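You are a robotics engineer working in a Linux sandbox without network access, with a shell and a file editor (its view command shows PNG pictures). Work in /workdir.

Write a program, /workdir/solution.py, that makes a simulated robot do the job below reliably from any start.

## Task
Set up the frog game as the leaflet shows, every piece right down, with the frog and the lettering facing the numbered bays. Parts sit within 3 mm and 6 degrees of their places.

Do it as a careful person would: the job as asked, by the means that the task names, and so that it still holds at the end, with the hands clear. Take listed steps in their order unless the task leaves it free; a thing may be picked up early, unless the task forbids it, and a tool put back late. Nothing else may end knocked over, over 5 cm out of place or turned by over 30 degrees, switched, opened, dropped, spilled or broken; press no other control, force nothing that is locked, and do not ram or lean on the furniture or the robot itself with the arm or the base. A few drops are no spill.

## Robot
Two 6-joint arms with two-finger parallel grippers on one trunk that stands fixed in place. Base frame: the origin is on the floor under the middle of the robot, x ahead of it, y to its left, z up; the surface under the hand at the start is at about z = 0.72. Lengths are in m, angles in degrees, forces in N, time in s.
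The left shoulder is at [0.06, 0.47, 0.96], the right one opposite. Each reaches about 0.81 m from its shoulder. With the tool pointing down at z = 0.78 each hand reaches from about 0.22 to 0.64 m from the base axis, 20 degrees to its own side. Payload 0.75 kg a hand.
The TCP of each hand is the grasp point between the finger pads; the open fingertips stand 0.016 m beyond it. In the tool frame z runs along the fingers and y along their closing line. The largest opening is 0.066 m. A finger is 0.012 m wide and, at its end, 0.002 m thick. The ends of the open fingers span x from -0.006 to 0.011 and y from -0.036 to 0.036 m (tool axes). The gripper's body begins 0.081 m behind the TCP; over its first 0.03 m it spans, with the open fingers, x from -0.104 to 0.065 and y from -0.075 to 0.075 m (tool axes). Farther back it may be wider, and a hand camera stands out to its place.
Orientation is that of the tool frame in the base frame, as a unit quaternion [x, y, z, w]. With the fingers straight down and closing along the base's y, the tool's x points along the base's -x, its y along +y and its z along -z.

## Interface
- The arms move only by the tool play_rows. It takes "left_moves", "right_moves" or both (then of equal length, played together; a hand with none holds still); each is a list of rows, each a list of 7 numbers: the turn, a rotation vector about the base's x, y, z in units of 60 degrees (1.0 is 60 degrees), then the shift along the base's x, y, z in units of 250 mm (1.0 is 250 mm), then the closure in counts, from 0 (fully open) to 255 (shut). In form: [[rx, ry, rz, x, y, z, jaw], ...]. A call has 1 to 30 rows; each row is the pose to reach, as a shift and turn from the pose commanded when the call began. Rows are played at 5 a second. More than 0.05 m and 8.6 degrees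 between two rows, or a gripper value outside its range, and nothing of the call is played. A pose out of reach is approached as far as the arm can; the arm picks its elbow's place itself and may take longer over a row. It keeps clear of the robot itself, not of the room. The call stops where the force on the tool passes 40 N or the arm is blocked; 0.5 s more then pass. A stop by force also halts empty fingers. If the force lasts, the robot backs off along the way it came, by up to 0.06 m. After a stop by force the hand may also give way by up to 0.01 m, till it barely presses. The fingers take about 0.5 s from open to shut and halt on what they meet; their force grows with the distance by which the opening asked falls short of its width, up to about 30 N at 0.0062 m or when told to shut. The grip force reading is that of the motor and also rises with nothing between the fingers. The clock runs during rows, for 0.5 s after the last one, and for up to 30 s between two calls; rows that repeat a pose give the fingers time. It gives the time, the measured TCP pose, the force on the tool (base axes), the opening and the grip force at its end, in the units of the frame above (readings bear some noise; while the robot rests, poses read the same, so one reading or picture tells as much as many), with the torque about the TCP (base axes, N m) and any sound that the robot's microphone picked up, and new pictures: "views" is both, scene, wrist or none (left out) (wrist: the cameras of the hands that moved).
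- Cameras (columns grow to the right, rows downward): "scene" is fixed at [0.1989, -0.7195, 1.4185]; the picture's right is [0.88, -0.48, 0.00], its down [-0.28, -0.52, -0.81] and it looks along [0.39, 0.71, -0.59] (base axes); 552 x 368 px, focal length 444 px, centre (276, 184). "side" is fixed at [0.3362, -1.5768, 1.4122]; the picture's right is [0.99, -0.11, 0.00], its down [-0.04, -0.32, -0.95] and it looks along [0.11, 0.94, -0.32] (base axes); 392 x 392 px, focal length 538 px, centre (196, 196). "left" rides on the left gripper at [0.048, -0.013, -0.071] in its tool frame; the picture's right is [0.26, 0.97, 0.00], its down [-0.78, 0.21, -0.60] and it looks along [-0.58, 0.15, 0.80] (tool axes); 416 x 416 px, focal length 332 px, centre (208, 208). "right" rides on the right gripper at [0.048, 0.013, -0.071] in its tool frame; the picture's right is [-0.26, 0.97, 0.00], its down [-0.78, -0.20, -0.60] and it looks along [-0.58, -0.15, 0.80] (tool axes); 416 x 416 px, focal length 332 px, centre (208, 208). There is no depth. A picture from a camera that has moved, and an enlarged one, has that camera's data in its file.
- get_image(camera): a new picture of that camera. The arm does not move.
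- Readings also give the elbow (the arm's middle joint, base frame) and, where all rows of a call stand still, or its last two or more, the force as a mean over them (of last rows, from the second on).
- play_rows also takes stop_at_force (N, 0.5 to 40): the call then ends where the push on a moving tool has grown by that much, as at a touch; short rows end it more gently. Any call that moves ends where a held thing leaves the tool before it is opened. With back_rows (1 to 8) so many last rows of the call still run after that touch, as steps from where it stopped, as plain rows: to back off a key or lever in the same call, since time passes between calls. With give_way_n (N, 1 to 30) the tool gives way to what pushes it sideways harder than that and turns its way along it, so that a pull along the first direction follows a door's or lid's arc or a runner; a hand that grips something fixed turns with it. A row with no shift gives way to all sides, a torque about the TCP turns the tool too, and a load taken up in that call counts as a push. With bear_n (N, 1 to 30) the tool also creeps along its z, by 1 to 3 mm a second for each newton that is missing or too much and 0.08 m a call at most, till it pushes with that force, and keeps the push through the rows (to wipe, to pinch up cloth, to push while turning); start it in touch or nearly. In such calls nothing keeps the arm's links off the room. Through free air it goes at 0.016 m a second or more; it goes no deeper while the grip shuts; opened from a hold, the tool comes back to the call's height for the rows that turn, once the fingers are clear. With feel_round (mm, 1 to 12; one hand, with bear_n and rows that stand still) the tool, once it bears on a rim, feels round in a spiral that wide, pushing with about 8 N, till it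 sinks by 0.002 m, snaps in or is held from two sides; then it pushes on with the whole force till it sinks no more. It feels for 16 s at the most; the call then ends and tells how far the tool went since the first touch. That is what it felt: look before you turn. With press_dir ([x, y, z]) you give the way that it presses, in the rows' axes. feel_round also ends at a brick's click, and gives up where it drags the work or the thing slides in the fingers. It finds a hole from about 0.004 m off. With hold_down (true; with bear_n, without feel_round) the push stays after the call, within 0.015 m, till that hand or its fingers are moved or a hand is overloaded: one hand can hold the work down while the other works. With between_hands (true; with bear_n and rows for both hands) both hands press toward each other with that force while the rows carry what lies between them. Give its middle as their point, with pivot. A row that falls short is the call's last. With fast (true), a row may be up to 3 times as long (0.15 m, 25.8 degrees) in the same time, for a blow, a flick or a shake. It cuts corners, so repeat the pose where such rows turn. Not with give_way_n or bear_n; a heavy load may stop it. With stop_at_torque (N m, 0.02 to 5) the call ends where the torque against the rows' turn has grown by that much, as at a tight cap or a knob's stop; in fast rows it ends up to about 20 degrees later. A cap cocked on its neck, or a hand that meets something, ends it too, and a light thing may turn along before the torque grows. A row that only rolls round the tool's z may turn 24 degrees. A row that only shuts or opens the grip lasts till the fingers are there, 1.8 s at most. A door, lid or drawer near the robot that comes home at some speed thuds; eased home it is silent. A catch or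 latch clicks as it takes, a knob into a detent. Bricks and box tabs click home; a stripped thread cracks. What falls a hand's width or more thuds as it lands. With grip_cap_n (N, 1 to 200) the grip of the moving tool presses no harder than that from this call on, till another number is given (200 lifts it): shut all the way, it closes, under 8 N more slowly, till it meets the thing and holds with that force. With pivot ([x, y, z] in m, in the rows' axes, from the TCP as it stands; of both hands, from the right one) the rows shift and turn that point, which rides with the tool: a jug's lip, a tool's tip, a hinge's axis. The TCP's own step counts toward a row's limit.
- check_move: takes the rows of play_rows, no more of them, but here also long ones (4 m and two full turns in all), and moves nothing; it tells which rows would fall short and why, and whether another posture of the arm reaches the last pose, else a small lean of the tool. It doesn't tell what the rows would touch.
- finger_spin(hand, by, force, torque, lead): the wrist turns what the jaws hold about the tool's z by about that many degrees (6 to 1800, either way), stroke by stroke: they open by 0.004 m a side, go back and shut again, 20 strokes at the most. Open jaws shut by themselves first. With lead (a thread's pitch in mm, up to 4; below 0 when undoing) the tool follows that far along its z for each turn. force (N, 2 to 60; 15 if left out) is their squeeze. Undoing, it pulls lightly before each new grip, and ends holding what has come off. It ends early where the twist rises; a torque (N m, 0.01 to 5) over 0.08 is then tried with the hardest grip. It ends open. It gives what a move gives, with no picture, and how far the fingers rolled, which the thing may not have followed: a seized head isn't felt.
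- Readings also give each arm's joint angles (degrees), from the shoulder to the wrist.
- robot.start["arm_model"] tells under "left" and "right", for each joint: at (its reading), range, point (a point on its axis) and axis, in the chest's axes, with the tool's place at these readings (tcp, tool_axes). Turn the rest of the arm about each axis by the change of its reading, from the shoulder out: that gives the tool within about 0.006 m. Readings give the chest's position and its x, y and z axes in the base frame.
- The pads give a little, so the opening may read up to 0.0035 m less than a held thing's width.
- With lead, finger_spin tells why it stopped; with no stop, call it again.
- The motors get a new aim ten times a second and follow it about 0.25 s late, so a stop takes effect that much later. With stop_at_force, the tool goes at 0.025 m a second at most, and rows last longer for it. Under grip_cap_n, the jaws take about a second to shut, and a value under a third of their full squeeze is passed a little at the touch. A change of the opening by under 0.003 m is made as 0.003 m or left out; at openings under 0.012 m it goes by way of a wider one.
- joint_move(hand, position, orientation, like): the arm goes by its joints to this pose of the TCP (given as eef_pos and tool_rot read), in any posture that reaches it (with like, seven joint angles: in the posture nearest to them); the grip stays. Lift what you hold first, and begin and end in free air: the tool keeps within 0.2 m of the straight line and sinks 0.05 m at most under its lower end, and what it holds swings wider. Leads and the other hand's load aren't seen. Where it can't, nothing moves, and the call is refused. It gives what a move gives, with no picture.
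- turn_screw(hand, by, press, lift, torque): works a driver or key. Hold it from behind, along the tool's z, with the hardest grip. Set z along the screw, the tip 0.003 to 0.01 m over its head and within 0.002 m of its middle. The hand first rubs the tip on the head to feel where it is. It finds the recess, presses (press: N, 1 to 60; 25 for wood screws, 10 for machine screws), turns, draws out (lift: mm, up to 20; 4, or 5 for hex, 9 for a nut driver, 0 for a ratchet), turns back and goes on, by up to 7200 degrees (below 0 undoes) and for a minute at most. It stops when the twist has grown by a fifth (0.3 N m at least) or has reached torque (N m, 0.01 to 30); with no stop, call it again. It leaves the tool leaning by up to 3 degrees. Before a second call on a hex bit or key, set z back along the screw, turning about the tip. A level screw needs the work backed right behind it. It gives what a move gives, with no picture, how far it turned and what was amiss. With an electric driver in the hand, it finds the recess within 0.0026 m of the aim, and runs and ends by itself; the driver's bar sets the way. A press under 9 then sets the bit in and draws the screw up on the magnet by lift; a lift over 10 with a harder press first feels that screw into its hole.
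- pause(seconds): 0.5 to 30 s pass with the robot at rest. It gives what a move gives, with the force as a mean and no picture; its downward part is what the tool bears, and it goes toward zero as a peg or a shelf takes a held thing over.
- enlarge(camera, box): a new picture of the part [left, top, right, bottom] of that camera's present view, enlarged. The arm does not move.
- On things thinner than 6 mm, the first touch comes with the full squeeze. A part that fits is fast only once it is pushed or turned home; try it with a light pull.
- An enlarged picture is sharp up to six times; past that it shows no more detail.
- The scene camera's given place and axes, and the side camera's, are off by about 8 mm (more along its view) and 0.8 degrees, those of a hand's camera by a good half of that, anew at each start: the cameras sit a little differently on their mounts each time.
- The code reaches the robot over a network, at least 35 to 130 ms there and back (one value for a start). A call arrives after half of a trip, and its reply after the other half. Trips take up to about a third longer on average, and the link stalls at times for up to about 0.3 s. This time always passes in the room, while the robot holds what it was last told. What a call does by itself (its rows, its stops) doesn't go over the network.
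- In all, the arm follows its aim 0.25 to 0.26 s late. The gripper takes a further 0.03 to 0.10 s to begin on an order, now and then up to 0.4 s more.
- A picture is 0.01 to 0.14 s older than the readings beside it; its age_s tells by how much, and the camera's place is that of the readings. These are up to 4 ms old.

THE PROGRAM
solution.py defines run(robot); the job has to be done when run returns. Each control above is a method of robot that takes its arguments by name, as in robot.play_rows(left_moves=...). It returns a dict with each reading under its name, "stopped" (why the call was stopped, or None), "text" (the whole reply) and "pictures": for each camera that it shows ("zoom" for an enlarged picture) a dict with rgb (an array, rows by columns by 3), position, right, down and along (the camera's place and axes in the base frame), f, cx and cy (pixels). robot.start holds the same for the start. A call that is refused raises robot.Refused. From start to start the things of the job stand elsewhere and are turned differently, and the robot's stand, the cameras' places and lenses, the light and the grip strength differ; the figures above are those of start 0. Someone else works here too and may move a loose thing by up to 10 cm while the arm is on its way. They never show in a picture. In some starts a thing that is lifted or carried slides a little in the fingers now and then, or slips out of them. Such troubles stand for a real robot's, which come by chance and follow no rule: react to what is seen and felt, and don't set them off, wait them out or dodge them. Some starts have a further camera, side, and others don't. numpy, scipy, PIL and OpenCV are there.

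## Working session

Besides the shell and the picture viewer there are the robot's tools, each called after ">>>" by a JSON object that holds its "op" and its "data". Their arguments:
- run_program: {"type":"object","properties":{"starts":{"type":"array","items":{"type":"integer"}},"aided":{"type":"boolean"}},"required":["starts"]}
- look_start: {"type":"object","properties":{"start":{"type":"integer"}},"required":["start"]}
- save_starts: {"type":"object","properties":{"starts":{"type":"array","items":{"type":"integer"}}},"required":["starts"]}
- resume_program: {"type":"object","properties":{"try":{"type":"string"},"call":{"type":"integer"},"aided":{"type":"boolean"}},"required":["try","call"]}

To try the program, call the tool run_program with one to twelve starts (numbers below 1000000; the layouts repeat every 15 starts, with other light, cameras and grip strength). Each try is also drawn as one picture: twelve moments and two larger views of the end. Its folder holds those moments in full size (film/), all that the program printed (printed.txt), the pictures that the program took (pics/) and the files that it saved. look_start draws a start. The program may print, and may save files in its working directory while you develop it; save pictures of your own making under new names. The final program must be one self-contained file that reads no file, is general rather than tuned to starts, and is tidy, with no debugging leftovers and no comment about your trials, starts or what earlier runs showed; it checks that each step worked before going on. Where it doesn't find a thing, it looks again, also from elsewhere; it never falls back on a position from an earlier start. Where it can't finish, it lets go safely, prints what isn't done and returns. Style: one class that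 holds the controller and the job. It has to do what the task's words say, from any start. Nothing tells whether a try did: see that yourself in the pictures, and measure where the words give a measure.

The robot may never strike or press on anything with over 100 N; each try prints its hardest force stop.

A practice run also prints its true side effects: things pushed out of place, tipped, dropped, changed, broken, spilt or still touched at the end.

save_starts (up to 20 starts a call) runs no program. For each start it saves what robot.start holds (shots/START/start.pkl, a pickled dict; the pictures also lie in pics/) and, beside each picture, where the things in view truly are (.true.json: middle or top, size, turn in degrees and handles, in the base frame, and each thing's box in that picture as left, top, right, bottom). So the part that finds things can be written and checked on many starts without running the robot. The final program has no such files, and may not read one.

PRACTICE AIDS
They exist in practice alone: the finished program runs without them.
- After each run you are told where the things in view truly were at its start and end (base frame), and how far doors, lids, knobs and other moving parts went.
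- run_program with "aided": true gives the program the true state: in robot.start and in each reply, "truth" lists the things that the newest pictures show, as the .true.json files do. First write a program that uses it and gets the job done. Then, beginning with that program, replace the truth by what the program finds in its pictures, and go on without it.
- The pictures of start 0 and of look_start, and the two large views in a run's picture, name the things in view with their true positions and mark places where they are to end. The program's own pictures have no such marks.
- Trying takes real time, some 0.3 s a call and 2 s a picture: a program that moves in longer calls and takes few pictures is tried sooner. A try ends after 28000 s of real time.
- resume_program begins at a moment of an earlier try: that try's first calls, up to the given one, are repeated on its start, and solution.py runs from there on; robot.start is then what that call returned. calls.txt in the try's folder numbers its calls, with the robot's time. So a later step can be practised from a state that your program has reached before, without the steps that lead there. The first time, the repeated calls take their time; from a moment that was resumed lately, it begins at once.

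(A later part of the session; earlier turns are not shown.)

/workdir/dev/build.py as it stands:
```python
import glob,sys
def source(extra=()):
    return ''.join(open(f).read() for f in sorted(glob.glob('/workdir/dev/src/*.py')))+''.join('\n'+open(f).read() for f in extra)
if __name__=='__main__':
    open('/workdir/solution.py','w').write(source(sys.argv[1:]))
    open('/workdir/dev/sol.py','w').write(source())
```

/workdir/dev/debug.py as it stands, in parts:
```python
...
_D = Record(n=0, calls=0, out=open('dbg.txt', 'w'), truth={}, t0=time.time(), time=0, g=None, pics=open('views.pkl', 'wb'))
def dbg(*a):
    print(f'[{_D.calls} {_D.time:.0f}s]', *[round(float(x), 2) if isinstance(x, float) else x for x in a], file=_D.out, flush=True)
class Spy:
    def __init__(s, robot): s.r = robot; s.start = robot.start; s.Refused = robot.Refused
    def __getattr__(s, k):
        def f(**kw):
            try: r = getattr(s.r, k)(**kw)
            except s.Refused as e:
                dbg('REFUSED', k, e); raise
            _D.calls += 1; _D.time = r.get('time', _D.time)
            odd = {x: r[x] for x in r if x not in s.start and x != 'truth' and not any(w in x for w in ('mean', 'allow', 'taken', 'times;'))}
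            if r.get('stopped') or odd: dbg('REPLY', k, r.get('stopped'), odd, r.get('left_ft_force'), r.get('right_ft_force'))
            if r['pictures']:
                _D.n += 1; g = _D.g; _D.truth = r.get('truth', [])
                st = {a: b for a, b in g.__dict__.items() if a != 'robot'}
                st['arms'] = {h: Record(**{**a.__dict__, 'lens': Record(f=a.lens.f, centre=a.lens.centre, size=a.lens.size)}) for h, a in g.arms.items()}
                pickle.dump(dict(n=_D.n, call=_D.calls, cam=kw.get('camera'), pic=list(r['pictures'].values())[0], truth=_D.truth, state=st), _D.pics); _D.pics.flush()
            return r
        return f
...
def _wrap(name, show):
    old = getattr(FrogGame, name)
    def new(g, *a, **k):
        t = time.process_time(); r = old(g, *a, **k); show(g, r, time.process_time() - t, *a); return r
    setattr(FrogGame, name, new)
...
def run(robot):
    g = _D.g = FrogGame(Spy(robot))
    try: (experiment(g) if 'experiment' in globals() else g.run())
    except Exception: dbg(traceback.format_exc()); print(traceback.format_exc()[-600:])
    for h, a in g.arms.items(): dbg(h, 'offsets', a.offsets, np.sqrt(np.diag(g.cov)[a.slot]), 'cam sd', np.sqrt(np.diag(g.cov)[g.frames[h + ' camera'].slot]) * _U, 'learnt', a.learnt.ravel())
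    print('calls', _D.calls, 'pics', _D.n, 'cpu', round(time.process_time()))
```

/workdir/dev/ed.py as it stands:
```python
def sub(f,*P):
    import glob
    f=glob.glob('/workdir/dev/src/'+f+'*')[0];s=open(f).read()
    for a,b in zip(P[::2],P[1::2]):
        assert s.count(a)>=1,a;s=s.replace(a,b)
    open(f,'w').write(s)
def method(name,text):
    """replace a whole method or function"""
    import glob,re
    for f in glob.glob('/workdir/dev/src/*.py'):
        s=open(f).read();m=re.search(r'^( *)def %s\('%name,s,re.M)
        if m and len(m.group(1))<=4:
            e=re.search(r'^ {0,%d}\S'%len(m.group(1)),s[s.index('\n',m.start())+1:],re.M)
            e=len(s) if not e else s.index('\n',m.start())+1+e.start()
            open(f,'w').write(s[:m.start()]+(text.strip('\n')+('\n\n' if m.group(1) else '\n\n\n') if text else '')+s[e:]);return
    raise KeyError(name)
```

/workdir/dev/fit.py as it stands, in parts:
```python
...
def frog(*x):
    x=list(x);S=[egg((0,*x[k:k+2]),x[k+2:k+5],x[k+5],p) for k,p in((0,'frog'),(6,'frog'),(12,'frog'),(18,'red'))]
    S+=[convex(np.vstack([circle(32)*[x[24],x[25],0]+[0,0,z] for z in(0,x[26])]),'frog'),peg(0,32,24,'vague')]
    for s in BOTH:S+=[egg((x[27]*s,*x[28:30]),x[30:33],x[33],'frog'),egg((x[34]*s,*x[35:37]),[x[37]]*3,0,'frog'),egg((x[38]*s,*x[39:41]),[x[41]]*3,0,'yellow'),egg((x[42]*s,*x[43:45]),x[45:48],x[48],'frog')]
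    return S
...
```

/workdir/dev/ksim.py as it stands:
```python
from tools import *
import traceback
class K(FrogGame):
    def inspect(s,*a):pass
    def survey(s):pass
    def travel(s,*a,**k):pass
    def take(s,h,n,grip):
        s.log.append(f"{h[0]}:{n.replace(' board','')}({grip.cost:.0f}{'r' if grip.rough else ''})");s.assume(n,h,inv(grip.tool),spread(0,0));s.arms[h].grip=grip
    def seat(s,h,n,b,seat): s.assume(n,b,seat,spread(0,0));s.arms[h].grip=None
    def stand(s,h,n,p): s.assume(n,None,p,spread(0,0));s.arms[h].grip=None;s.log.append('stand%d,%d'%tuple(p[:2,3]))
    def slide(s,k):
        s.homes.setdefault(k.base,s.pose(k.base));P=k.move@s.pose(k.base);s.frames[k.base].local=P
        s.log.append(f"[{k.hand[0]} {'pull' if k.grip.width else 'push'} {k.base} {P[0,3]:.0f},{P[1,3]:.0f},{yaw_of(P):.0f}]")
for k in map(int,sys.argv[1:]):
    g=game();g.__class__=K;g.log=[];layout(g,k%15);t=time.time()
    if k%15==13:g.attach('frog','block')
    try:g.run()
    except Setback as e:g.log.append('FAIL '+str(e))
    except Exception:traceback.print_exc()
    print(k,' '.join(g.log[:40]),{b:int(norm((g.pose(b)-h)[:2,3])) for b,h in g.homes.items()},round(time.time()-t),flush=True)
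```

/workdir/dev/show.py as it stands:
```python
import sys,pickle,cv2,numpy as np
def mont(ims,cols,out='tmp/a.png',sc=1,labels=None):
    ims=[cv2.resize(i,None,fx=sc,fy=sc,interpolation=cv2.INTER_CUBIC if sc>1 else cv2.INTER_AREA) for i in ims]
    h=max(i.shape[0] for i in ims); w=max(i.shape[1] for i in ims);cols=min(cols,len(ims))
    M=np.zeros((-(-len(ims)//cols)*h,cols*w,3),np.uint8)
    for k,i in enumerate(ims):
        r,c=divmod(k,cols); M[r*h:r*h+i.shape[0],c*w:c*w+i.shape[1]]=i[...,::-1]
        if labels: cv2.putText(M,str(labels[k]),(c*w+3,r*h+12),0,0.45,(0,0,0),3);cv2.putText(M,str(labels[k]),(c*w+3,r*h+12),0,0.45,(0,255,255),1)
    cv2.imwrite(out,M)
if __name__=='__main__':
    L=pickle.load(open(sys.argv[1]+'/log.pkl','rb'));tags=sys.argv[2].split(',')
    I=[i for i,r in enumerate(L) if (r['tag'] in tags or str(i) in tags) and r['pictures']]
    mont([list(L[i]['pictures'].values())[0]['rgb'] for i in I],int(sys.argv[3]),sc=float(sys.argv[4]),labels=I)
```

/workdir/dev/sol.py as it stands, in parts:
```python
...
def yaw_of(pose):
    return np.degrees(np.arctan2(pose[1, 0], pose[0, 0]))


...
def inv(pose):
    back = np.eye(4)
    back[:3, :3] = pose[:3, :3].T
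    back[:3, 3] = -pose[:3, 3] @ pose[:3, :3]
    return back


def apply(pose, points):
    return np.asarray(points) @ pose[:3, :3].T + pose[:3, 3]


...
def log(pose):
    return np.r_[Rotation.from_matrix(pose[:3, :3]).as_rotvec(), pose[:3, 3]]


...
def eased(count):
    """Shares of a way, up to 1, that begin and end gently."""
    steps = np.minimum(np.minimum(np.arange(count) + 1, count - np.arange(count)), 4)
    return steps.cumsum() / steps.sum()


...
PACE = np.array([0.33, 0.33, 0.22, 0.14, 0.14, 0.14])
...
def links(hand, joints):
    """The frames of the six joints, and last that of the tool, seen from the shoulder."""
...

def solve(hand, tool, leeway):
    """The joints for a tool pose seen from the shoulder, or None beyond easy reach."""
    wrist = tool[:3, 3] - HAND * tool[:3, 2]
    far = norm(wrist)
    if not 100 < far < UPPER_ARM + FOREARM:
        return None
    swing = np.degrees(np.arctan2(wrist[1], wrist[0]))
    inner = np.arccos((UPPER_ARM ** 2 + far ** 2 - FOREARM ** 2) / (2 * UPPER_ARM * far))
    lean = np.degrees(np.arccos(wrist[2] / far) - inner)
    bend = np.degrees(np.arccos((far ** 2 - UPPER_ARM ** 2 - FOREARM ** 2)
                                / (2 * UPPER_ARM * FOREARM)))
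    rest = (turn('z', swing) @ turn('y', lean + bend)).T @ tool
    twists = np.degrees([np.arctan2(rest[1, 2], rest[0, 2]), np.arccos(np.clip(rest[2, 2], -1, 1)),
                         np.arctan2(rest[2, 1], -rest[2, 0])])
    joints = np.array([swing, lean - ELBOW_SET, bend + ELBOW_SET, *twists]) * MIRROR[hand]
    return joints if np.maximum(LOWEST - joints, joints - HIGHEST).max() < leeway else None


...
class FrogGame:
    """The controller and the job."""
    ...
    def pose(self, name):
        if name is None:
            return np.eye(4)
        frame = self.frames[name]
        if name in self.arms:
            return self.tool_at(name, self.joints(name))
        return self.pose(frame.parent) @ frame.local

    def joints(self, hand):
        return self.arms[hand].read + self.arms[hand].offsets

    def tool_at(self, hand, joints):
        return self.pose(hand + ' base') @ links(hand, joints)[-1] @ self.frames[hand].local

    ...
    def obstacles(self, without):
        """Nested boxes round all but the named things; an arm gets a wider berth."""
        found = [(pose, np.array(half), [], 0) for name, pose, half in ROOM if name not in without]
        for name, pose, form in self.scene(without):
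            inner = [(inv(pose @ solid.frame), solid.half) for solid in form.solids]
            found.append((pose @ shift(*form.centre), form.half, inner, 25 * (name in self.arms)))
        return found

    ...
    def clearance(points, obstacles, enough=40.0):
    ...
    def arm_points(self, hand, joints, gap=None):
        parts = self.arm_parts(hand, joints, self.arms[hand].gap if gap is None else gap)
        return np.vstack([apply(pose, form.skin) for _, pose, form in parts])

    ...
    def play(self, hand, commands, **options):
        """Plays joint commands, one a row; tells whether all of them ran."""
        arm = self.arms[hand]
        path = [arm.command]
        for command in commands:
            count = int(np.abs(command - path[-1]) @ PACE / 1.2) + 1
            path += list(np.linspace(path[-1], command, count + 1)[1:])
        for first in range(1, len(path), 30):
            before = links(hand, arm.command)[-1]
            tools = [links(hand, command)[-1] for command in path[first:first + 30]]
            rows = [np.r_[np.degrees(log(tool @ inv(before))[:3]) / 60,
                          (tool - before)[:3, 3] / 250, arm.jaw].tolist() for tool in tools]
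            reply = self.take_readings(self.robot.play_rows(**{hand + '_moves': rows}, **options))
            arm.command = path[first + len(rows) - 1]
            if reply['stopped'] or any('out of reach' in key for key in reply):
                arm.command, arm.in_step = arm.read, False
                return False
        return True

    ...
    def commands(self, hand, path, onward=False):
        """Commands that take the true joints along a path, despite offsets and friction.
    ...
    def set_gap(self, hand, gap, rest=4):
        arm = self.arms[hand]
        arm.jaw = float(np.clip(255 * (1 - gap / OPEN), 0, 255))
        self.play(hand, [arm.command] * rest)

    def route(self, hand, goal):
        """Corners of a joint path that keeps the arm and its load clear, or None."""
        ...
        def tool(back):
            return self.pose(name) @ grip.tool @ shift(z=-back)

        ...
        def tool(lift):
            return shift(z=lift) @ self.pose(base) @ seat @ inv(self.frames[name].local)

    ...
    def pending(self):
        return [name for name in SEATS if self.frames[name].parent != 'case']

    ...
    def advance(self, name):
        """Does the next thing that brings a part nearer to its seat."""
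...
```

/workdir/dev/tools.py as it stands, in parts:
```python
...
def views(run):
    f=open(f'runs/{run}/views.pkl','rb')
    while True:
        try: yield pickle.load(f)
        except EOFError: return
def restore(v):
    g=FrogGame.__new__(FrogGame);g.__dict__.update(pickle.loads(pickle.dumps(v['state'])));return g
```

View /workdir/start0/pics/000_scene.png

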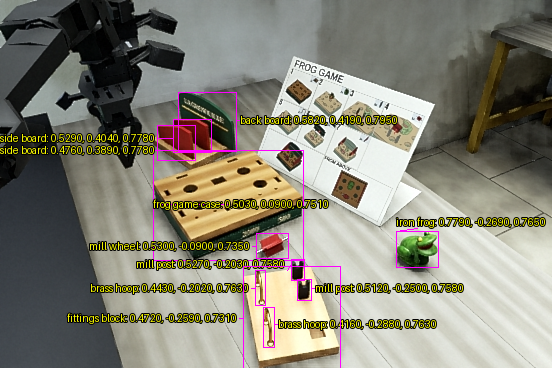

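```bash
cd /workdir && cat >> dev/debug.py <<'EOF'
def _pre(name, show):
    old = getattr(FrogGame, name)
    def new(g, *a, **k):
        show(g, *a); return old(g, *a, **k)
    setattr(FrogGame, name, new)
def _P(p): return f'({p[0,3]:.1f},{p[1,3]:.1f},{p[2,3]:.1f} y{yaw_of(p):.1f})'
_pre('take', lambda g, h, n, grip: dbg('TAKE', h, n, 'w', grip.width, 'cost', grip.cost, 'z', (g.pose(n) @ grip.tool)[:3, 2], _P(g.pose(n))))
_pre('seat', lambda g, h, n, b, s: dbg('SEAT', h, n, b, _P(g.pose(b) @ s)))
_pre('stand', lambda g, h, n, p: dbg('STAND', h, n, _P(p)))
_pre('slide', lambda g, k: dbg('SLIDE', k.hand, k.base, k.member, 'w', k.grip.width, 'at', k.grip.tool[:3, 3], _P(g.pose(k.base)), '->', _P(k.move @ g.pose(k.base))))
_wrap('slide', lambda g, r, t, k: dbg('SLID', _P(g.pose(k.base))))
_wrap('set_gap', lambda g, r, t, h, gap, *a: dbg('gap', h, gap, g.arms[h].gap))
_wrap('settle', lambda g, r, t, h, tool, p: dbg('settle', h, apply(tool @ inv(g.pose(h)), p) - p, log(tool @ inv(g.pose(h)))[:3] * 57.3, g.joints(h).round()))
_wrap('work_in', lambda g, r, t, h, n, goal, e: dbg('WORKED', n, r, log(inv(goal) @ g.pose(n)) * _U, g.arms[h].force))
EOF
python3 dev/build.py dev/debug.py && python3 dev/ksim.py 5 1 2
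```

```text
5 r:frog(1) r:post 1(0) r:post 2(0) r:wheel(1) r:hoop 1(0) r:hoop 2(0) l:back(6) l:side 1(0) [l pull case 387,146,34] l:side 2(1) [l push case 391,37,24] [l push case 383,-10,21] {'case': 10} 4
1 r:frog(0) r:post 1(1) r:post 2(4) r:wheel(1) r:hoop 1(0) r:hoop 2(3) [l pull rack 516,383,-77] l:back(1) [r pull case 369,71,58] l:side 1(0) l:side 2(0) [l push rack 632,352,-77] [l push rack 662,300,-77] [l push case 459,-5,63] [l push case 452,-38,67] {'rack': 4, 'case': 18} 6
2 r:frog(0) stand352,-475 r:frog(4) r:post 1(1) r:post 2(0) r:wheel(4) r:hoop 1(3) r:hoop 2(0) [r pull case 353,32,-121] [l pull case 334,75,-109] l:back(1) l:side 1(0) l:side 2(0) [l push case 345,-1,-105] [r push case 360,21,-103] [l push case 370,-7,-102] [r push case 400,45,-102] [l push case 506,-1,-96] [r push case 541,-15,-93] {'case': 8} 28
```

>>> {"op": "run_program", "data": {"starts": [5], "aided": true}}

```text
start 5: the program ran to its end; ended at 339 s after 84 calls; force stops 0; side effects: none; picture: runs/010_start5/film.png
truly, at the start (base frame, m): frog game case middle [0.373, -0.011, 0.751], turned 14.0 degrees; back board middle [0.678, 0.289, 0.795], turned -73.0 degrees; side board middle [0.625, 0.273, 0.778], turned -73.0 degrees; side board middle [0.572, 0.258, 0.778], turned -73.0 degrees; brass hoop middle [0.432, -0.296, 0.763], turned -127.0 degrees; mill post middle [0.51, -0.325, 0.758], turned -127.0 degrees; brass hoop middle [0.377, -0.367, 0.763], turned -127.0 degrees; mill post middle [0.48, -0.364, 0.758], turned -127.0 degrees; mill wheel middle [0.677, -0.196, 0.735], turned -158.0 degrees; iron frog middle [0.65, -0.399, 0.765], turned -64.0 degrees; fittings block middle [0.44, -0.359, 0.731], turned -127.0 degrees;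 board rack middle [0.625, 0.273, 0.731], turned -73.0 degrees
truly, at the end (base frame, m): frog game case middle [0.373, -0.011, 0.751], turned 14.0 degrees; back board middle [0.678, 0.289, 0.795], turned -73.0 degrees; side board middle [0.625, 0.273, 0.778], turned -73.0 degrees; side board middle [0.572, 0.258, 0.778], turned -73.0 degrees; brass hoop middle [0.432, -0.296, 0.763], turned -127.0 degrees; mill post middle [0.51, -0.325, 0.758], turned -127.0 degrees; brass hoop middle [0.377, -0.367, 0.763], turned -127.0 degrees; mill post middle [0.48, -0.364, 0.758], turned -127.0 degrees; mill wheel middle [0.677, -0.196, 0.735], turned -158.0 degrees; iron frog middle [0.668, -0.461, 0.746], turned 171.0 degrees; fittings block middle [0.44, -0.359, 0.731], turned -127.0 degrees; board rack middle [0.625, 0.273, 0.731], turned -73.0 degrees
tion.py", line 1594, in advance
    self.take(direct.hand, name, direct.grip)
    ~~~~~~~~~^^^^^^^^^^^^^^^^^^^^^^^^^^^^^^^^
  File "solution.py", line 1680, in new
    show(g, *a); return old(g, *a, **k)
                        ~~~^^^^^^^^^^^^
  File "solution.py", line 1411, in take
    self.close_in(hand, name, grip)
    ~~~~~~~~~~~~~^^^^^^^^^^^^^^^^^^
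  File "solution.py", line 1392, in close_in
    self.confirm(hand, name)
    ~~~~~~~~~~~~^^^^^^^^^^^^
  File "solution.py", line 1382, in confirm
    raise Setback(f'the {name} is not where it was')
RuntimeError: the frog is not where it was

calls 84 pics 23 cpu 20
```

```bash
cd /workdir && tail -45 runs/010_start5/dbg.txt | cut -c1-200; tail -12 runs/010_start5/calls.txt | cut -c1-200
```

```text
[55 232s] obs #12 right wheel True 0.82/49 0.81/51 0.81/49 0.78/52 0.30/52 0.83/51 0.82/49 [-0.   0.3  0.3  1.4 -0.3 -2.7] err [-6.4 -9.3 -0. ] yaw -1.3 tilt 0 0.0s
[55 232s] DISCOVER #12 right wheel True   err [-6.4 -9.3 -0. ] yaw -1.3 tilt 0 0.4s
[57 240s] obs #13 right block True 0.80/260 0.80/260 0.79/260 0.80/260 0.30/260 0.79/260 0.78/260 [ 0.   0.1 -1.9  5.6 -6.2 -1.5] err [-8.  -5.9  0.5] yaw -0.9 tilt 0 0.2s
[57 240s] DISCOVER #13 right block True   err [-8.  -5.9  0.5] yaw -0.9 tilt 0 1.4s
[57 240s] DISCOVER #13 right rack False 0.06/260 0.00/112 0.04/260 0.09/71 0.00/175 [ -0.    0.   -9.9 -15.   -6.2   0.5]  1.1s
[57 240s] obs #13 right frog True 0.86/106 0.86/108 0.86/106 0.36/115 0.37/107 0.87/106 [-0.2  0.   0.2 -0.1  0.  -2.3] err [-6.9 -8.2 -1.8] yaw -1.3 tilt 0 0.1s
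[57 240s] DISCOVER #13 right frog True   err [-6.9 -8.2 -1.8] yaw -1.3 tilt 0 0.5s
[60 252s] DISCOVER #14 left rack False 0.20/211 0.17/179 0.50/68 0.59/63 0.41/49 [ 0.1  0.   4.1  3.2 -5.1 -0.8]  0.8s
[62 257s] DISCOVER #15 right rack False 0.10/260 0.16/112 0.16/111 0.20/93 0.14/183 [ 0.   0.   4.1 -2.5  4.1  0. ]  0.5s
[64 263s] DISCOVER #16 right rack False 0.06/161 0.06/161 0.11/37 0.06/161 0.06/161 [ -0.    0.  -21.3  19.1 -19.    0.4]  1.0s
[67 275s] DISCOVER #17 left rack False 0.04/159 0.06/164 0.14/219 0.06/164 0.10/239 [ 0.   0.   1.2  0.2 23.8  0.5]  1.1s
[69 282s] DISCOVER #18 left rack False 0.21/19 0.06/63 0.03/119 0.06/128 0.16/163 [ 0.   0.   9.6  1.4 13.8 -0.3]  1.1s
[71 290s] DISCOVER #19 right rack False 0.10/260 0.05/260 0.16/260 0.01/260 0.01/260 [ 0.  -0.   4.  -0.9 -2.2 -0. ]  1.3s
[74 300s] DISCOVER #20 left rack False 0.00/12 0.04/28 0.34/23 0.04/28 0.04/25 [ 0.  -0.  -4.5  1.6 -2.5 -0.2]  0.9s
[76 308s] obs #21 left rack True 0.89/260 0.89/260 0.89/260 0.89/260 0.39/260 0.89/260 [ 0.2  0.1  4.5 -0.9 -0.8 -3.2] err [-0.  -5.1  0.4] yaw -0.5 tilt 0 0.1s
[76 308s] DISCOVER #21 left rack True   err [-0.  -5.1  0.4] yaw -0.5 tilt 0 1.2s
[79 317s] obs #22 right frog True 0.87/99 [ 0.2  0.1  0.2 -1.2 -0.5  2.2] err [-7.9 -8.4  0.1] yaw -1.2 tilt 0 0.1s
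[79 317s] TAKE right frog w 41 cost 0.16 z [ 0.16  0.07 -0.98] (647.5,-404.9,734.9 y-65.2)
[80 319s] gap right 57.0 57.0
[84 338s] obs #23 right frog False 0.02/91 0.09/65 [  0.   -0.   -2.4  48.2 -11.7  -0.3] err [-25.9  53.6  19.1] yaw 33.8 tilt 95 0.1s
[84 338s] Traceback (most recent call last):
  File "solution.py", line 1673, in run
    try: (experiment(g) if 'experiment' in globals() else g.run())
                                                          ~~~~~^^
  File "solution.py", line 1618, in run
    self.advance(self.pending()[0])
    ~~~~~~~~~~~~^^^^^^^^^^^^^^^^^^^
  File "solution.py", line 1594, in advance
    self.take(direct.hand, name, direct.grip)
    ~~~~~~~~~^^^^^^^^^^^^^^^^^^^^^^^^^^^^^^^^
  File "solution.py", line 1680, in new
    show(g, *a); return old(g, *a, **k)
                        ~~~^^^^^^^^^^^^
  File "solution.py", line 1411, in take
    self.close_in(hand, name, grip)
    ~~~~~~~~~~~~~^^^^^^^^^^^^^^^^^^
  File "solution.py", line 1392, in close_in
    self.confirm(hand, name)
    ~~~~~~~~~~~~^^^^^^^^^^^^
  File "solution.py", line 1382, in confirm
    raise Setback(f'the {name} is not where it was')
RuntimeError: the frog is not where it was

[84 338s] left offsets [-1.13 -0.51  0.03  5.55 -0.25  4.07] [0.48 0.28 0.22 0.08 0.12 0.43] cam sd [0.09 0.24 0.32 0.58 0.62 0.8 ] learnt [0. 0. 0. 0. 0. 0. 0. 0. 0. 0. 0. 0.]
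[84 338s] right offsets [-0.96 -0.31 -0.2   1.3   2.86 -1.76] [0.49 0.2  0.19 0.06 0.1  0.41] cam sd [0.07 0.24 0.32 0.55 0.55 0.75] learnt [0. 0. 0. 0. 0. 0. 0. 0. 0. 0. 0. 0.]
73 300.1 s play_rows
74 300.2 s get_image
75 307.9 s play_rows
76 308.0 s get_image
77 315.9 s play_rows
78 316.7 s play_rows
79 316.8 s enlarge
80 318.6 s play_rows
81 325.4 s play_rows
82 332.0 s play_rows
83 338.4 s play_rows
84 338.5 s enlarge
```

View /workdir/runs/010_start5/film.png

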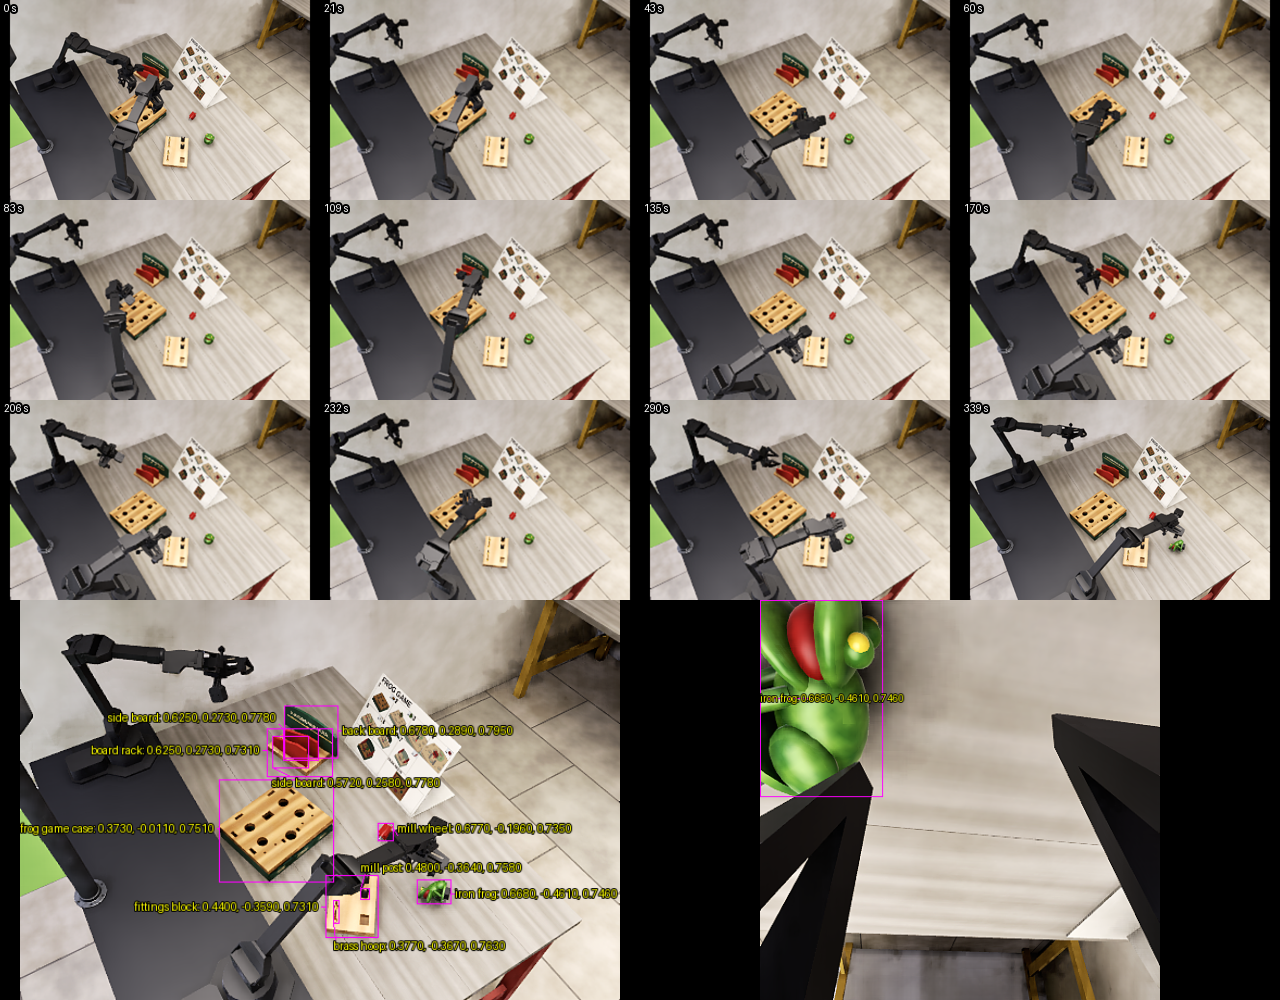

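```bash
cd /workdir && cat > tmp/t.py <<'EOF'
import sys;sys.path.insert(0,'dev')
from tools import *
V={v['n']:v for v in views('010_start5') if v['n']>=22}
g=restore(V[23]);goal=g.joints('right')
g0=restore(V[22]);g.arms['right'].read=g0.arms['right'].read
c=g.route('right',goal);print(np.array(c))
obs=g.obstacles([n for n in g.things if n!='frog']+['left','right','table'])
for a,b in zip(c,c[1:]):
    for s in eased(int(1.3*np.abs(b-a)@PACE)+3)[::2]:
        j=a+(b-a)*s;r=g.clearance(g.arm_points('right',j),obs,100)
        if r<60:print(round(s,2),g.tool_at('right',j)[:3,3],round(r,1))
EOF
python3 tmp/t.py
```

```text
[[ -6.56  12.29 107.5   52.2   32.46  82.14]
 [ -6.56   4.29 110.16  52.2   37.8   82.14]
 [  5.34  40.49  62.06   3.4   68.1  -21.26]
 [  5.34  48.49  59.4    3.4   62.76 -21.26]]
0.92 [ 616.   -408.15  891.88] 57.9
0.95 [ 618.09 -408.97  888.43] 55.1
0.98 [ 620.15 -409.85  885.03] 52.5
1.0 [ 621.42 -410.43  882.94] 51.0
0.05 [ 622.65 -410.48  879.48] 47.7
0.3 [ 627.29 -410.13  864.1 ] 33.1
0.7 [ 633.76 -409.67  839.14] 15.0
0.95 [ 637.19 -409.45  823.34] 7.9
```

```bash
cd /workdir && python3 - <<'EOF'
s=open('dev/debug.py').read()
s=s.replace('''                st = {a: b for a, b in g.__dict__.items() if a != 'robot'}
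                st['arms'] = {h: Record(**{**a.__dict__, 'lens': Record(f=a.lens.f, centre=a.lens.centre, size=a.lens.size)}) for h, a in g.arms.items()}
''','''                st = _state(g)
''')
s=s.replace('class Spy:','''def _state(g):
    st = {a: b for a, b in g.__dict__.items() if a != 'robot'}
    st['arms'] = {h: Record(**{**a.__dict__, 'lens': Record(f=a.lens.f, centre=a.lens.centre, size=a.lens.size)}) for h, a in g.arms.items()}
    return st
def _load(run, call, file='states'):
    f = open(f'/workdir/runs/{run}/{file}.pkl', 'rb')
    while True:
        v = pickle.load(f)
        if v['call'] == call: return v['state']
def _mark(g):
    with open('states.pkl', 'ab') as f: pickle.dump(dict(call=_D.calls, state=_state(g)), f)
class Spy:''')
s=s.replace('''    g = _D.g = FrogGame(Spy(robot))
''','''    if 'RESUME' in globals():
        g = _D.g = FrogGame.__new__(FrogGame); g.__dict__.update(_load(*RESUME)); g.robot = Spy(robot); _D.calls = RESUME[1]
    else: g = _D.g = FrogGame(Spy(robot))
''')
s+="_pre('advance', lambda g, n: (_mark(g), dbg('ADVANCE', n)))\n"
open('dev/debug.py','w').write(s)
EOF
cat > dev/x2.py <<'EOF'
RESUME=('010_start5',79,'views')
def experiment(g):
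    g.set_gap('right',57)
    corners=np.array([[ -6.56,12.29,107.5,52.2,32.46,82.14],[ -6.56,4.29,110.16,52.2,37.8,82.14],[5.34,40.49,62.06,3.4,68.1,-21.26],[5.34,48.49,59.4,3.4,62.76,-21.26]])
    path = [a + (b - a) * share for a, b in zip(corners, corners[1:]) for share in eased(int(1.3 * np.abs(b - a) @ PACE) + 3)]
    c=g.commands('right',path);g.play('right',c[:55])
    ims=[]
    for i in range(55,len(c)+9,3):
        g.play('right',c[min(i,len(c)-3):i+3])
        r=g.robot.get_image(camera='right');ims.append(r['pictures']['right']['rgb'])
        t=[t for t in r['truth'] if 'iron' in t['name']]
        print(i,round(r['time'],1),g.pose('right')[:3,3].round(),[(x['centre'],x['tilt']) for x in t])
EOF
python3 dev/build.py dev/debug.py dev/x2.py
```

```text
(no output)
```

>>> {"op": "resume_program", "data": {"try": "010_start5", "call": 79, "aided": true}}

```text
start 5: the program ran to its end; ended at 332 s after 5 calls; force stops 0; side effects: none; picture: runs/011_start5/film.png
truly, at the start (base frame, m): frog game case middle [0.373, -0.011, 0.751], turned 14.0 degrees; back board middle [0.678, 0.289, 0.795], turned -73.0 degrees; side board middle [0.625, 0.273, 0.778], turned -73.0 degrees; side board middle [0.572, 0.258, 0.778], turned -73.0 degrees; brass hoop middle [0.432, -0.296, 0.763], turned -127.0 degrees; mill post middle [0.51, -0.325, 0.758], turned -127.0 degrees; brass hoop middle [0.377, -0.367, 0.763], turned -127.0 degrees; mill post middle [0.48, -0.364, 0.758], turned -127.0 degrees; mill wheel middle [0.677, -0.196, 0.735], turned -158.0 degrees; iron frog middle [0.65, -0.399, 0.765], turned -64.0 degrees; fittings block middle [0.44, -0.359, 0.731], turned -127.0 degrees; board rack middle [0.625, 0.273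, 0.731], turned -73.0 degrees
truly, at the end (base frame, m): frog game case middle [0.373, -0.011, 0.751], turned 14.0 degrees; back board middle [0.678, 0.289, 0.795], turned -73.0 degrees; side board middle [0.625, 0.273, 0.778], turned -73.0 degrees; side board middle [0.572, 0.258, 0.778], turned -73.0 degrees; brass hoop middle [0.432, -0.296, 0.763], turned -127.0 degrees; mill post middle [0.51, -0.325, 0.758], turned -127.0 degrees; brass hoop middle [0.377, -0.367, 0.763], turned -127.0 degrees; mill post middle [0.48, -0.364, 0.758], turned -127.0 degrees; mill wheel middle [0.677, -0.196, 0.735], turned -158.0 degrees; iron frog middle [0.65, -0.399, 0.765], turned -64.0 degrees; fittings block middle [0.44, -0.359, 0.731], turned -127.0 degrees; board rack middle [0.625, 0.273, 0.731], turned -73.0 degrees
Traceback (most recent call last):
  File "solution.py", line 1685, in run
    try: (experiment(g) if 'experiment' in globals() else g.run())
          ~~~~~~~~~~^^^
  File "solution.py", line 1716, in experiment
    print(i,round(r['time'],1),g.pose('right')[:3,3].round(),[(x['centre'],x['tilt']) for x in t])
                  ~^^^^^^^^
KeyError: 'time'

calls 84 pics 1 cpu 1
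```

```bash
cd /workdir && sed -i "s/round(r\['time'\],1)/_D.time/" dev/x2.py && python3 dev/build.py dev/debug.py dev/x2.py
```

```text
(no output)
```

>>> {"op": "resume_program", "data": {"try": "010_start5", "call": 79, "aided": true}}

```text
start 5: the program ran to its end; ended at 350 s after 31 calls; force stops 0; side effects: none; picture: runs/012_start5/film.png
truly, at the start (base frame, m): frog game case middle [0.373, -0.011, 0.751], turned 14.0 degrees; back board middle [0.678, 0.289, 0.795], turned -73.0 degrees; side board middle [0.625, 0.273, 0.778], turned -73.0 degrees; side board middle [0.572, 0.258, 0.778], turned -73.0 degrees; brass hoop middle [0.432, -0.296, 0.763], turned -127.0 degrees; mill post middle [0.51, -0.325, 0.758], turned -127.0 degrees; brass hoop middle [0.377, -0.367, 0.763], turned -127.0 degrees; mill post middle [0.48, -0.364, 0.758], turned -127.0 degrees; mill wheel middle [0.677, -0.196, 0.735], turned -158.0 degrees; iron frog middle [0.65, -0.399, 0.765], turned -64.0 degrees; fittings block middle [0.44, -0.359, 0.731], turned -127.0 degrees; board rack middle [0.625, 0.273, 0.731], turned -73.0 degrees
truly, at the end (base frame, m): frog game case middle [0.373, -0.011, 0.751], turned 14.0 degrees; back board middle [0.678, 0.289, 0.795], turned -73.0 degrees; side board middle [0.625, 0.273, 0.778], turned -73.0 degrees; side board middle [0.572, 0.258, 0.778], turned -73.0 degrees; brass hoop middle [0.432, -0.296, 0.763], turned -127.0 degrees; mill post middle [0.51, -0.325, 0.758], turned -127.0 degrees; brass hoop middle [0.377, -0.367, 0.763], turned -127.0 degrees; mill post middle [0.48, -0.364, 0.758], turned -127.0 degrees; mill wheel middle [0.677, -0.196, 0.735], turned -158.0 degrees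; iron frog middle [0.668, -0.461, 0.746], turned 171.0 degrees; fittings block middle [0.44, -0.359, 0.731], turned -127.0 degrees; board rack middle [0.625, 0.273, 0.731], turned -73.0 degrees
55 331.9 [ 601. -405.  913.] [([0.65, -0.399, 0.765], 0)]
58 333.3 [ 605. -406.  910.] [([0.65, -0.399, 0.765], 0)]
61 334.7 [ 608. -407.  904.] [([0.65, -0.399, 0.765], 0)]
64 336.0 [ 611. -407.  897.] [([0.65, -0.399, 0.765], 0)]
67 337.5 [ 615. -408.  892.] [([0.65, -0.399, 0.765], 0)]
70 338.9 [ 618. -410.  888.] [([0.65, -0.399, 0.765], 0)]
73 340.2 [ 620. -411.  882.] [([0.65, -0.399, 0.765], 0)]
76 341.6 [ 622. -411.  880.] [([0.65, -0.399, 0.765], 0)]
79 342.9 [ 629. -409.  850.] [([0.687, -0.471, 0.755], 77)]
82 344.3 [ 636. -409.  823.] [([0.668, -0.461, 0.746], 95)]
85 345.6 [ 637. -409.  821.] [([0.668, -0.461, 0.746], 95)]
88 347.0 [ 637. -409.  821.] [([0.668, -0.461, 0.746], 95)]
91 348.3 [ 637. -409.  820.] [([0.668, -0.461, 0.746], 95)]
94 349.7 [ 636. -409.  819.] [([0.668, -0.461, 0.746], 95)]
calls 110 pics 14 cpu 1
```

```bash
cd /workdir
SC=0.75 COLS=4 python3 dev/view.py 010_start5 12 13 14 17 18 20 21 23
```

```text
(no output)
```

View /workdir/tmp/a.png

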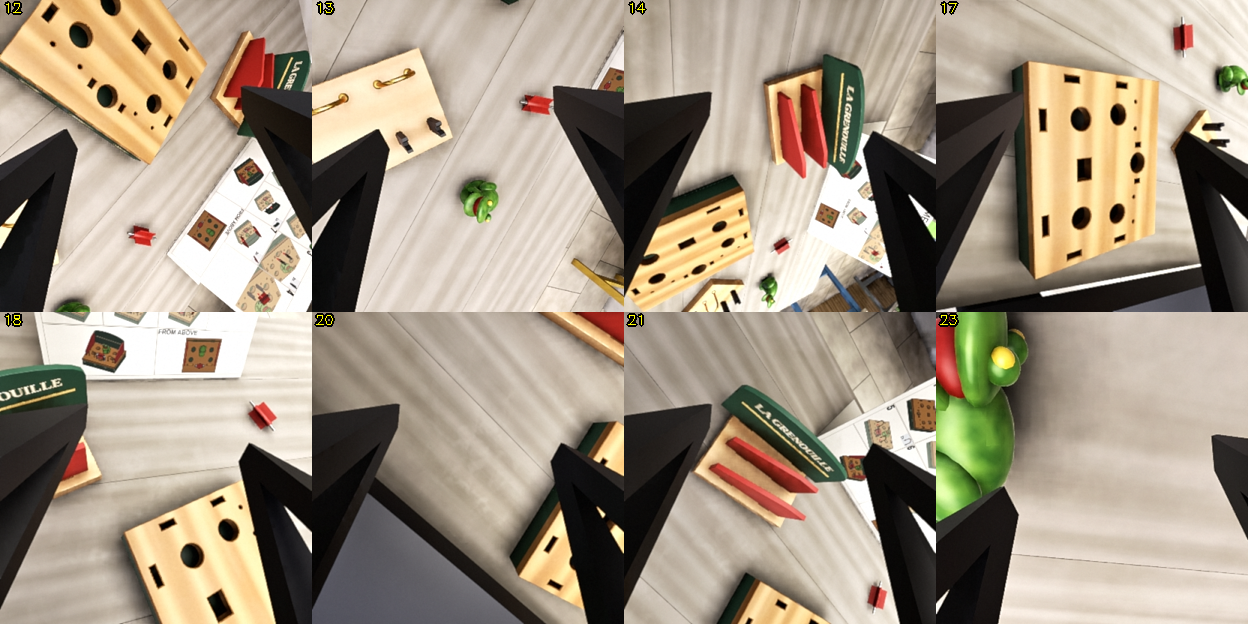

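```bash
cd /workdir && python3 - <<'EOF'
import sys;sys.path.insert(0,'dev')
from ed import *
sub('20','''def solve(hand, tool, leeway):''','''def strides(hand, path):
    """The share of a full row that each step of a joint path takes."""
    tools = [links(hand, joints)[-1] for joints in path]
    twists = np.array([log(inv(a) @ b) for a, b in zip(tools, tools[1:])])
    return np.max([np.degrees(norm(twists[:, :3], axis=1)) / 8.6, norm(twists[:, 3:], axis=1) / 50,
                   np.abs(np.diff(path, axis=0)).max(1) / 9], axis=0)


def solve(hand, tool, leeway):''')
sub('60','''            count = int(np.abs(command - path[-1]) @ PACE / 1.2) + 1
''','''            count = int(strides(hand, [path[-1], command])[0] / 0.95) + 1
''','''        path = [a + (b - a) * share for a, b in zip(corners, corners[1:])
                for share in eased(int(1.3 * np.abs(b - a) @ PACE) + 3)]
''','''        path, shares = [], np.linspace(0, 1, 21)
        for a, b in zip(corners, corners[1:]):
            rows = np.r_[0, strides(hand, np.linspace(a, b, 21)).cumsum()] / 0.8
            path += [a + (b - a) * np.interp(share * rows[-1], rows, shares) for share in eased(int(rows[-1]) + 4)]
''')
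sub('80','''                self.advance(self.pending()[0])
''','''                try:
                    self.advance(self.pending()[0])
                except Setback as trouble:
                    print(trouble)
                    self.troubles = getattr(self, 'troubles', 0) + 1
                    if self.troubles > 2 or any(arm.engaged for arm in self.arms.values()):
                        raise
''')
EOF
python3 dev/build.py dev/debug.py
```

```text
(no output)
```

>>> {"op": "run_program", "data": {"starts": [20,35,16], "aided": true}}

```text
start 20: the program ran to its end; ended at 654 s after 246 calls; force stops 0; side effects: frog hoop2 is still touched; picture: runs/013_start20/film.png
truly, at the start (base frame, m): frog game case middle [0.373, -0.011, 0.751], turned 14.0 degrees; back board middle [0.678, 0.289, 0.795], turned -73.0 degrees; side board middle [0.625, 0.273, 0.778], turned -73.0 degrees; side board middle [0.572, 0.258, 0.778], turned -73.0 degrees; brass hoop middle [0.432, -0.296, 0.763], turned -127.0 degrees; mill post middle [0.51, -0.325, 0.758], turned -127.0 degrees; brass hoop middle [0.377, -0.367, 0.763], turned -127.0 degrees; mill post middle [0.48, -0.364, 0.758], turned -127.0 degrees; mill wheel middle [0.677, -0.196, 0.735], turned -158.0 degrees; iron frog middle [0.65, -0.399, 0.765], turned -64.0 degrees; fittings block middle [0.44, -0.359, 0.731], turned -127.0 degrees
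truly, at the end (base frame, m): frog game case middle [0.373, -0.011, 0.751], turned 14.0 degrees; back board middle [0.678, 0.289, 0.795], turned -73.0 degrees; side board middle [0.625, 0.273, 0.778], turned -73.0 degrees; side board middle [0.572, 0.258, 0.778], turned -73.0 degrees; brass hoop middle [0.319, -0.126, 0.787], turned 14.0 degrees; mill post middle [0.36, -0.086, 0.797], turned 14.0 degrees; brass hoop middle [0.38, -0.366, 0.816], turned -127.0 degrees; mill post middle [0.42, -0.072, 0.797], turned 14.0 degrees; mill wheel middle [0.39, -0.079, 0.816], turned -166.0 degrees; iron frog middle [0.365, 0.021, 0.812], turned 13.0 degrees; fittings block middle [0.44, -0.359, 0.731], turned -127.0 degrees
there is no clear way
there is no clear way
there is no clear way
**k)
                        ~~~^^^^^^^^^^^^
  File "solution.py", line 1589, in advance
    return self.seat(hand, name, 'case', direct.seat)
           ~~~~~~~~~^^^^^^^^^^^^^^^^^^^^^^^^^^^^^^^^^
  File "solution.py", line 1708, in new
    show(g, *a); return old(g, *a, **k)
                        ~~~^^^^^^^^^^^^
  File "solution.py", line 1491, in seat
    self.travel(hand, self.joints_for(hand, tool(LIFT), 7))
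    ~~~~~~~~~~~^^^^^^^^^^^^^^^^^^^^^^^^^^^^^^^^^^^^^^^^^^^^
  File "solution.py", line 1366, in travel
    raise Setback('there is no clear way')
RuntimeError: there is no clear way

calls 246 pics 51 cpu 33

start 35: the program ran to its end; ended at 637 s after 241 calls; force stops 0; side effects: frog hoop2 is still touched; picture: runs/013_start35/film.png
truly, at the start (base frame, m): frog game case middle [0.373, -0.011, 0.751], turned 14.0 degrees; back board middle [0.678, 0.289, 0.795], turned -73.0 degrees; side board middle [0.625, 0.273, 0.778], turned -73.0 degrees; side board middle [0.572, 0.258, 0.778], turned -73.0 degrees; brass hoop middle [0.432, -0.296, 0.763], turned -127.0 degrees; mill post middle [0.51, -0.325, 0.758], turned -127.0 degrees; brass hoop middle [0.377, -0.367, 0.763], turned -127.0 degrees; mill post middle [0.48, -0.364, 0.758], turned -127.0 degrees; mill wheel middle [0.677, -0.196, 0.735], turned -158.0 degrees; iron frog middle [0.65, -0.399, 0.765], turned -64.0 degrees; fittings block middle [0.44, -0.359, 0.731], turned -127.0 degrees
truly, at the end (base frame, m): frog game case middle [0.373, -0.011, 0.751], turned 14.0 degrees; back board middle [0.678, 0.289, 0.795], turned -73.0 degrees; side board middle [0.625, 0.273, 0.778], turned -73.0 degrees; side board middle [0.572, 0.258, 0.778], turned -73.0 degrees; brass hoop middle [0.31, -0.091, 0.802], turned 13.0 degrees; mill post middle [0.36, -0.086, 0.797], turned 14.0 degrees; brass hoop middle [0.379, -0.367, 0.816], turned -127.0 degrees; mill post middle [0.42, -0.072, 0.797], turned 14.0 degrees; mill wheel middle [0.389, -0.079, 0.816], turned -167.0 degrees; iron frog middle [0.365, 0.021, 0.812], turned 14.0 degrees; fittings block middle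 [0.44, -0.359, 0.731], turned -127.0 degrees
there is no clear way
there is no clear way
there is no clear way
**k)
                        ~~~^^^^^^^^^^^^
  File "solution.py", line 1589, in advance
    return self.seat(hand, name, 'case', direct.seat)
           ~~~~~~~~~^^^^^^^^^^^^^^^^^^^^^^^^^^^^^^^^^
  File "solution.py", line 1708, in new
    show(g, *a); return old(g, *a, **k)
                        ~~~^^^^^^^^^^^^
  File "solution.py", line 1491, in seat
    self.travel(hand, self.joints_for(hand, tool(LIFT), 7))
    ~~~~~~~~~~~^^^^^^^^^^^^^^^^^^^^^^^^^^^^^^^^^^^^^^^^^^^^
  File "solution.py", line 1366, in travel
    raise Setback('there is no clear way')
RuntimeError: there is no clear way

calls 241 pics 51 cpu 32

start 16: the program ran to its end; ended at 709 s after 270 calls; force stops 0; side effects: frog hoop2 is still touched; picture: runs/013_start16/film.png
truly, at the start (base frame, m): frog game case middle [0.47, -0.042, 0.751], turned 80.0 degrees; back board middle [0.716, 0.306, 0.795], turned -79.0 degrees; side board middle [0.662, 0.295, 0.778], turned -79.0 degrees; side board middle [0.608, 0.284, 0.778], turned -79.0 degrees; brass hoop middle [0.514, -0.284, 0.763], turned -100.0 degrees; mill post middle [0.597, -0.274, 0.758], turned -100.0 degrees; brass hoop middle [0.498, -0.373, 0.763], turned -100.0 degrees; mill post middle [0.589, -0.323, 0.758], turned -100.0 degrees; mill wheel middle [0.702, -0.284, 0.735], turned 16.0 degrees; iron frog middle [0.405, -0.281, 0.765], turned -14.0 degrees; fittings block middle [0.551, -0.337, 0.731], turned -100.0 degrees
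truly, at the end (base frame, m): frog game case middle [0.367, -0.103, 0.751], turned 115.0 degrees; back board middle [0.716, 0.306, 0.795], turned -79.0 degrees; side board middle [0.662, 0.295, 0.778], turned -79.0 degrees; side board middle [0.608, 0.284, 0.778], turned -79.0 degrees; brass hoop middle [0.457, -0.149, 0.802], turned -65.0 degrees; mill post middle [0.443, -0.102, 0.797], turned -65.0 degrees; brass hoop middle [0.503, -0.374, 0.818], turned -100.0 degrees; mill post middle [0.417, -0.045, 0.797], turned -65.0 degrees; mill wheel middle [0.43, -0.074, 0.816], turned 115.0 degrees; iron frog middle [0.336, -0.117, 0.812], turned 115.0 degrees; fittings block middle [0.551, -0.337, 0.731], turned -100.0 degrees
there is no clear way
there is no clear way
there is no clear way
**k)
                        ~~~^^^^^^^^^^^^
  File "solution.py", line 1589, in advance
    return self.seat(hand, name, 'case', direct.seat)
           ~~~~~~~~~^^^^^^^^^^^^^^^^^^^^^^^^^^^^^^^^^
  File "solution.py", line 1708, in new
    show(g, *a); return old(g, *a, **k)
                        ~~~^^^^^^^^^^^^
  File "solution.py", line 1491, in seat
    self.travel(hand, self.joints_for(hand, tool(LIFT), 7))
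    ~~~~~~~~~~~^^^^^^^^^^^^^^^^^^^^^^^^^^^^^^^^^^^^^^^^^^^^
  File "solution.py", line 1366, in travel
    raise Setback('there is no clear way')
RuntimeError: there is no clear way

calls 270 pics 54 cpu 31
```

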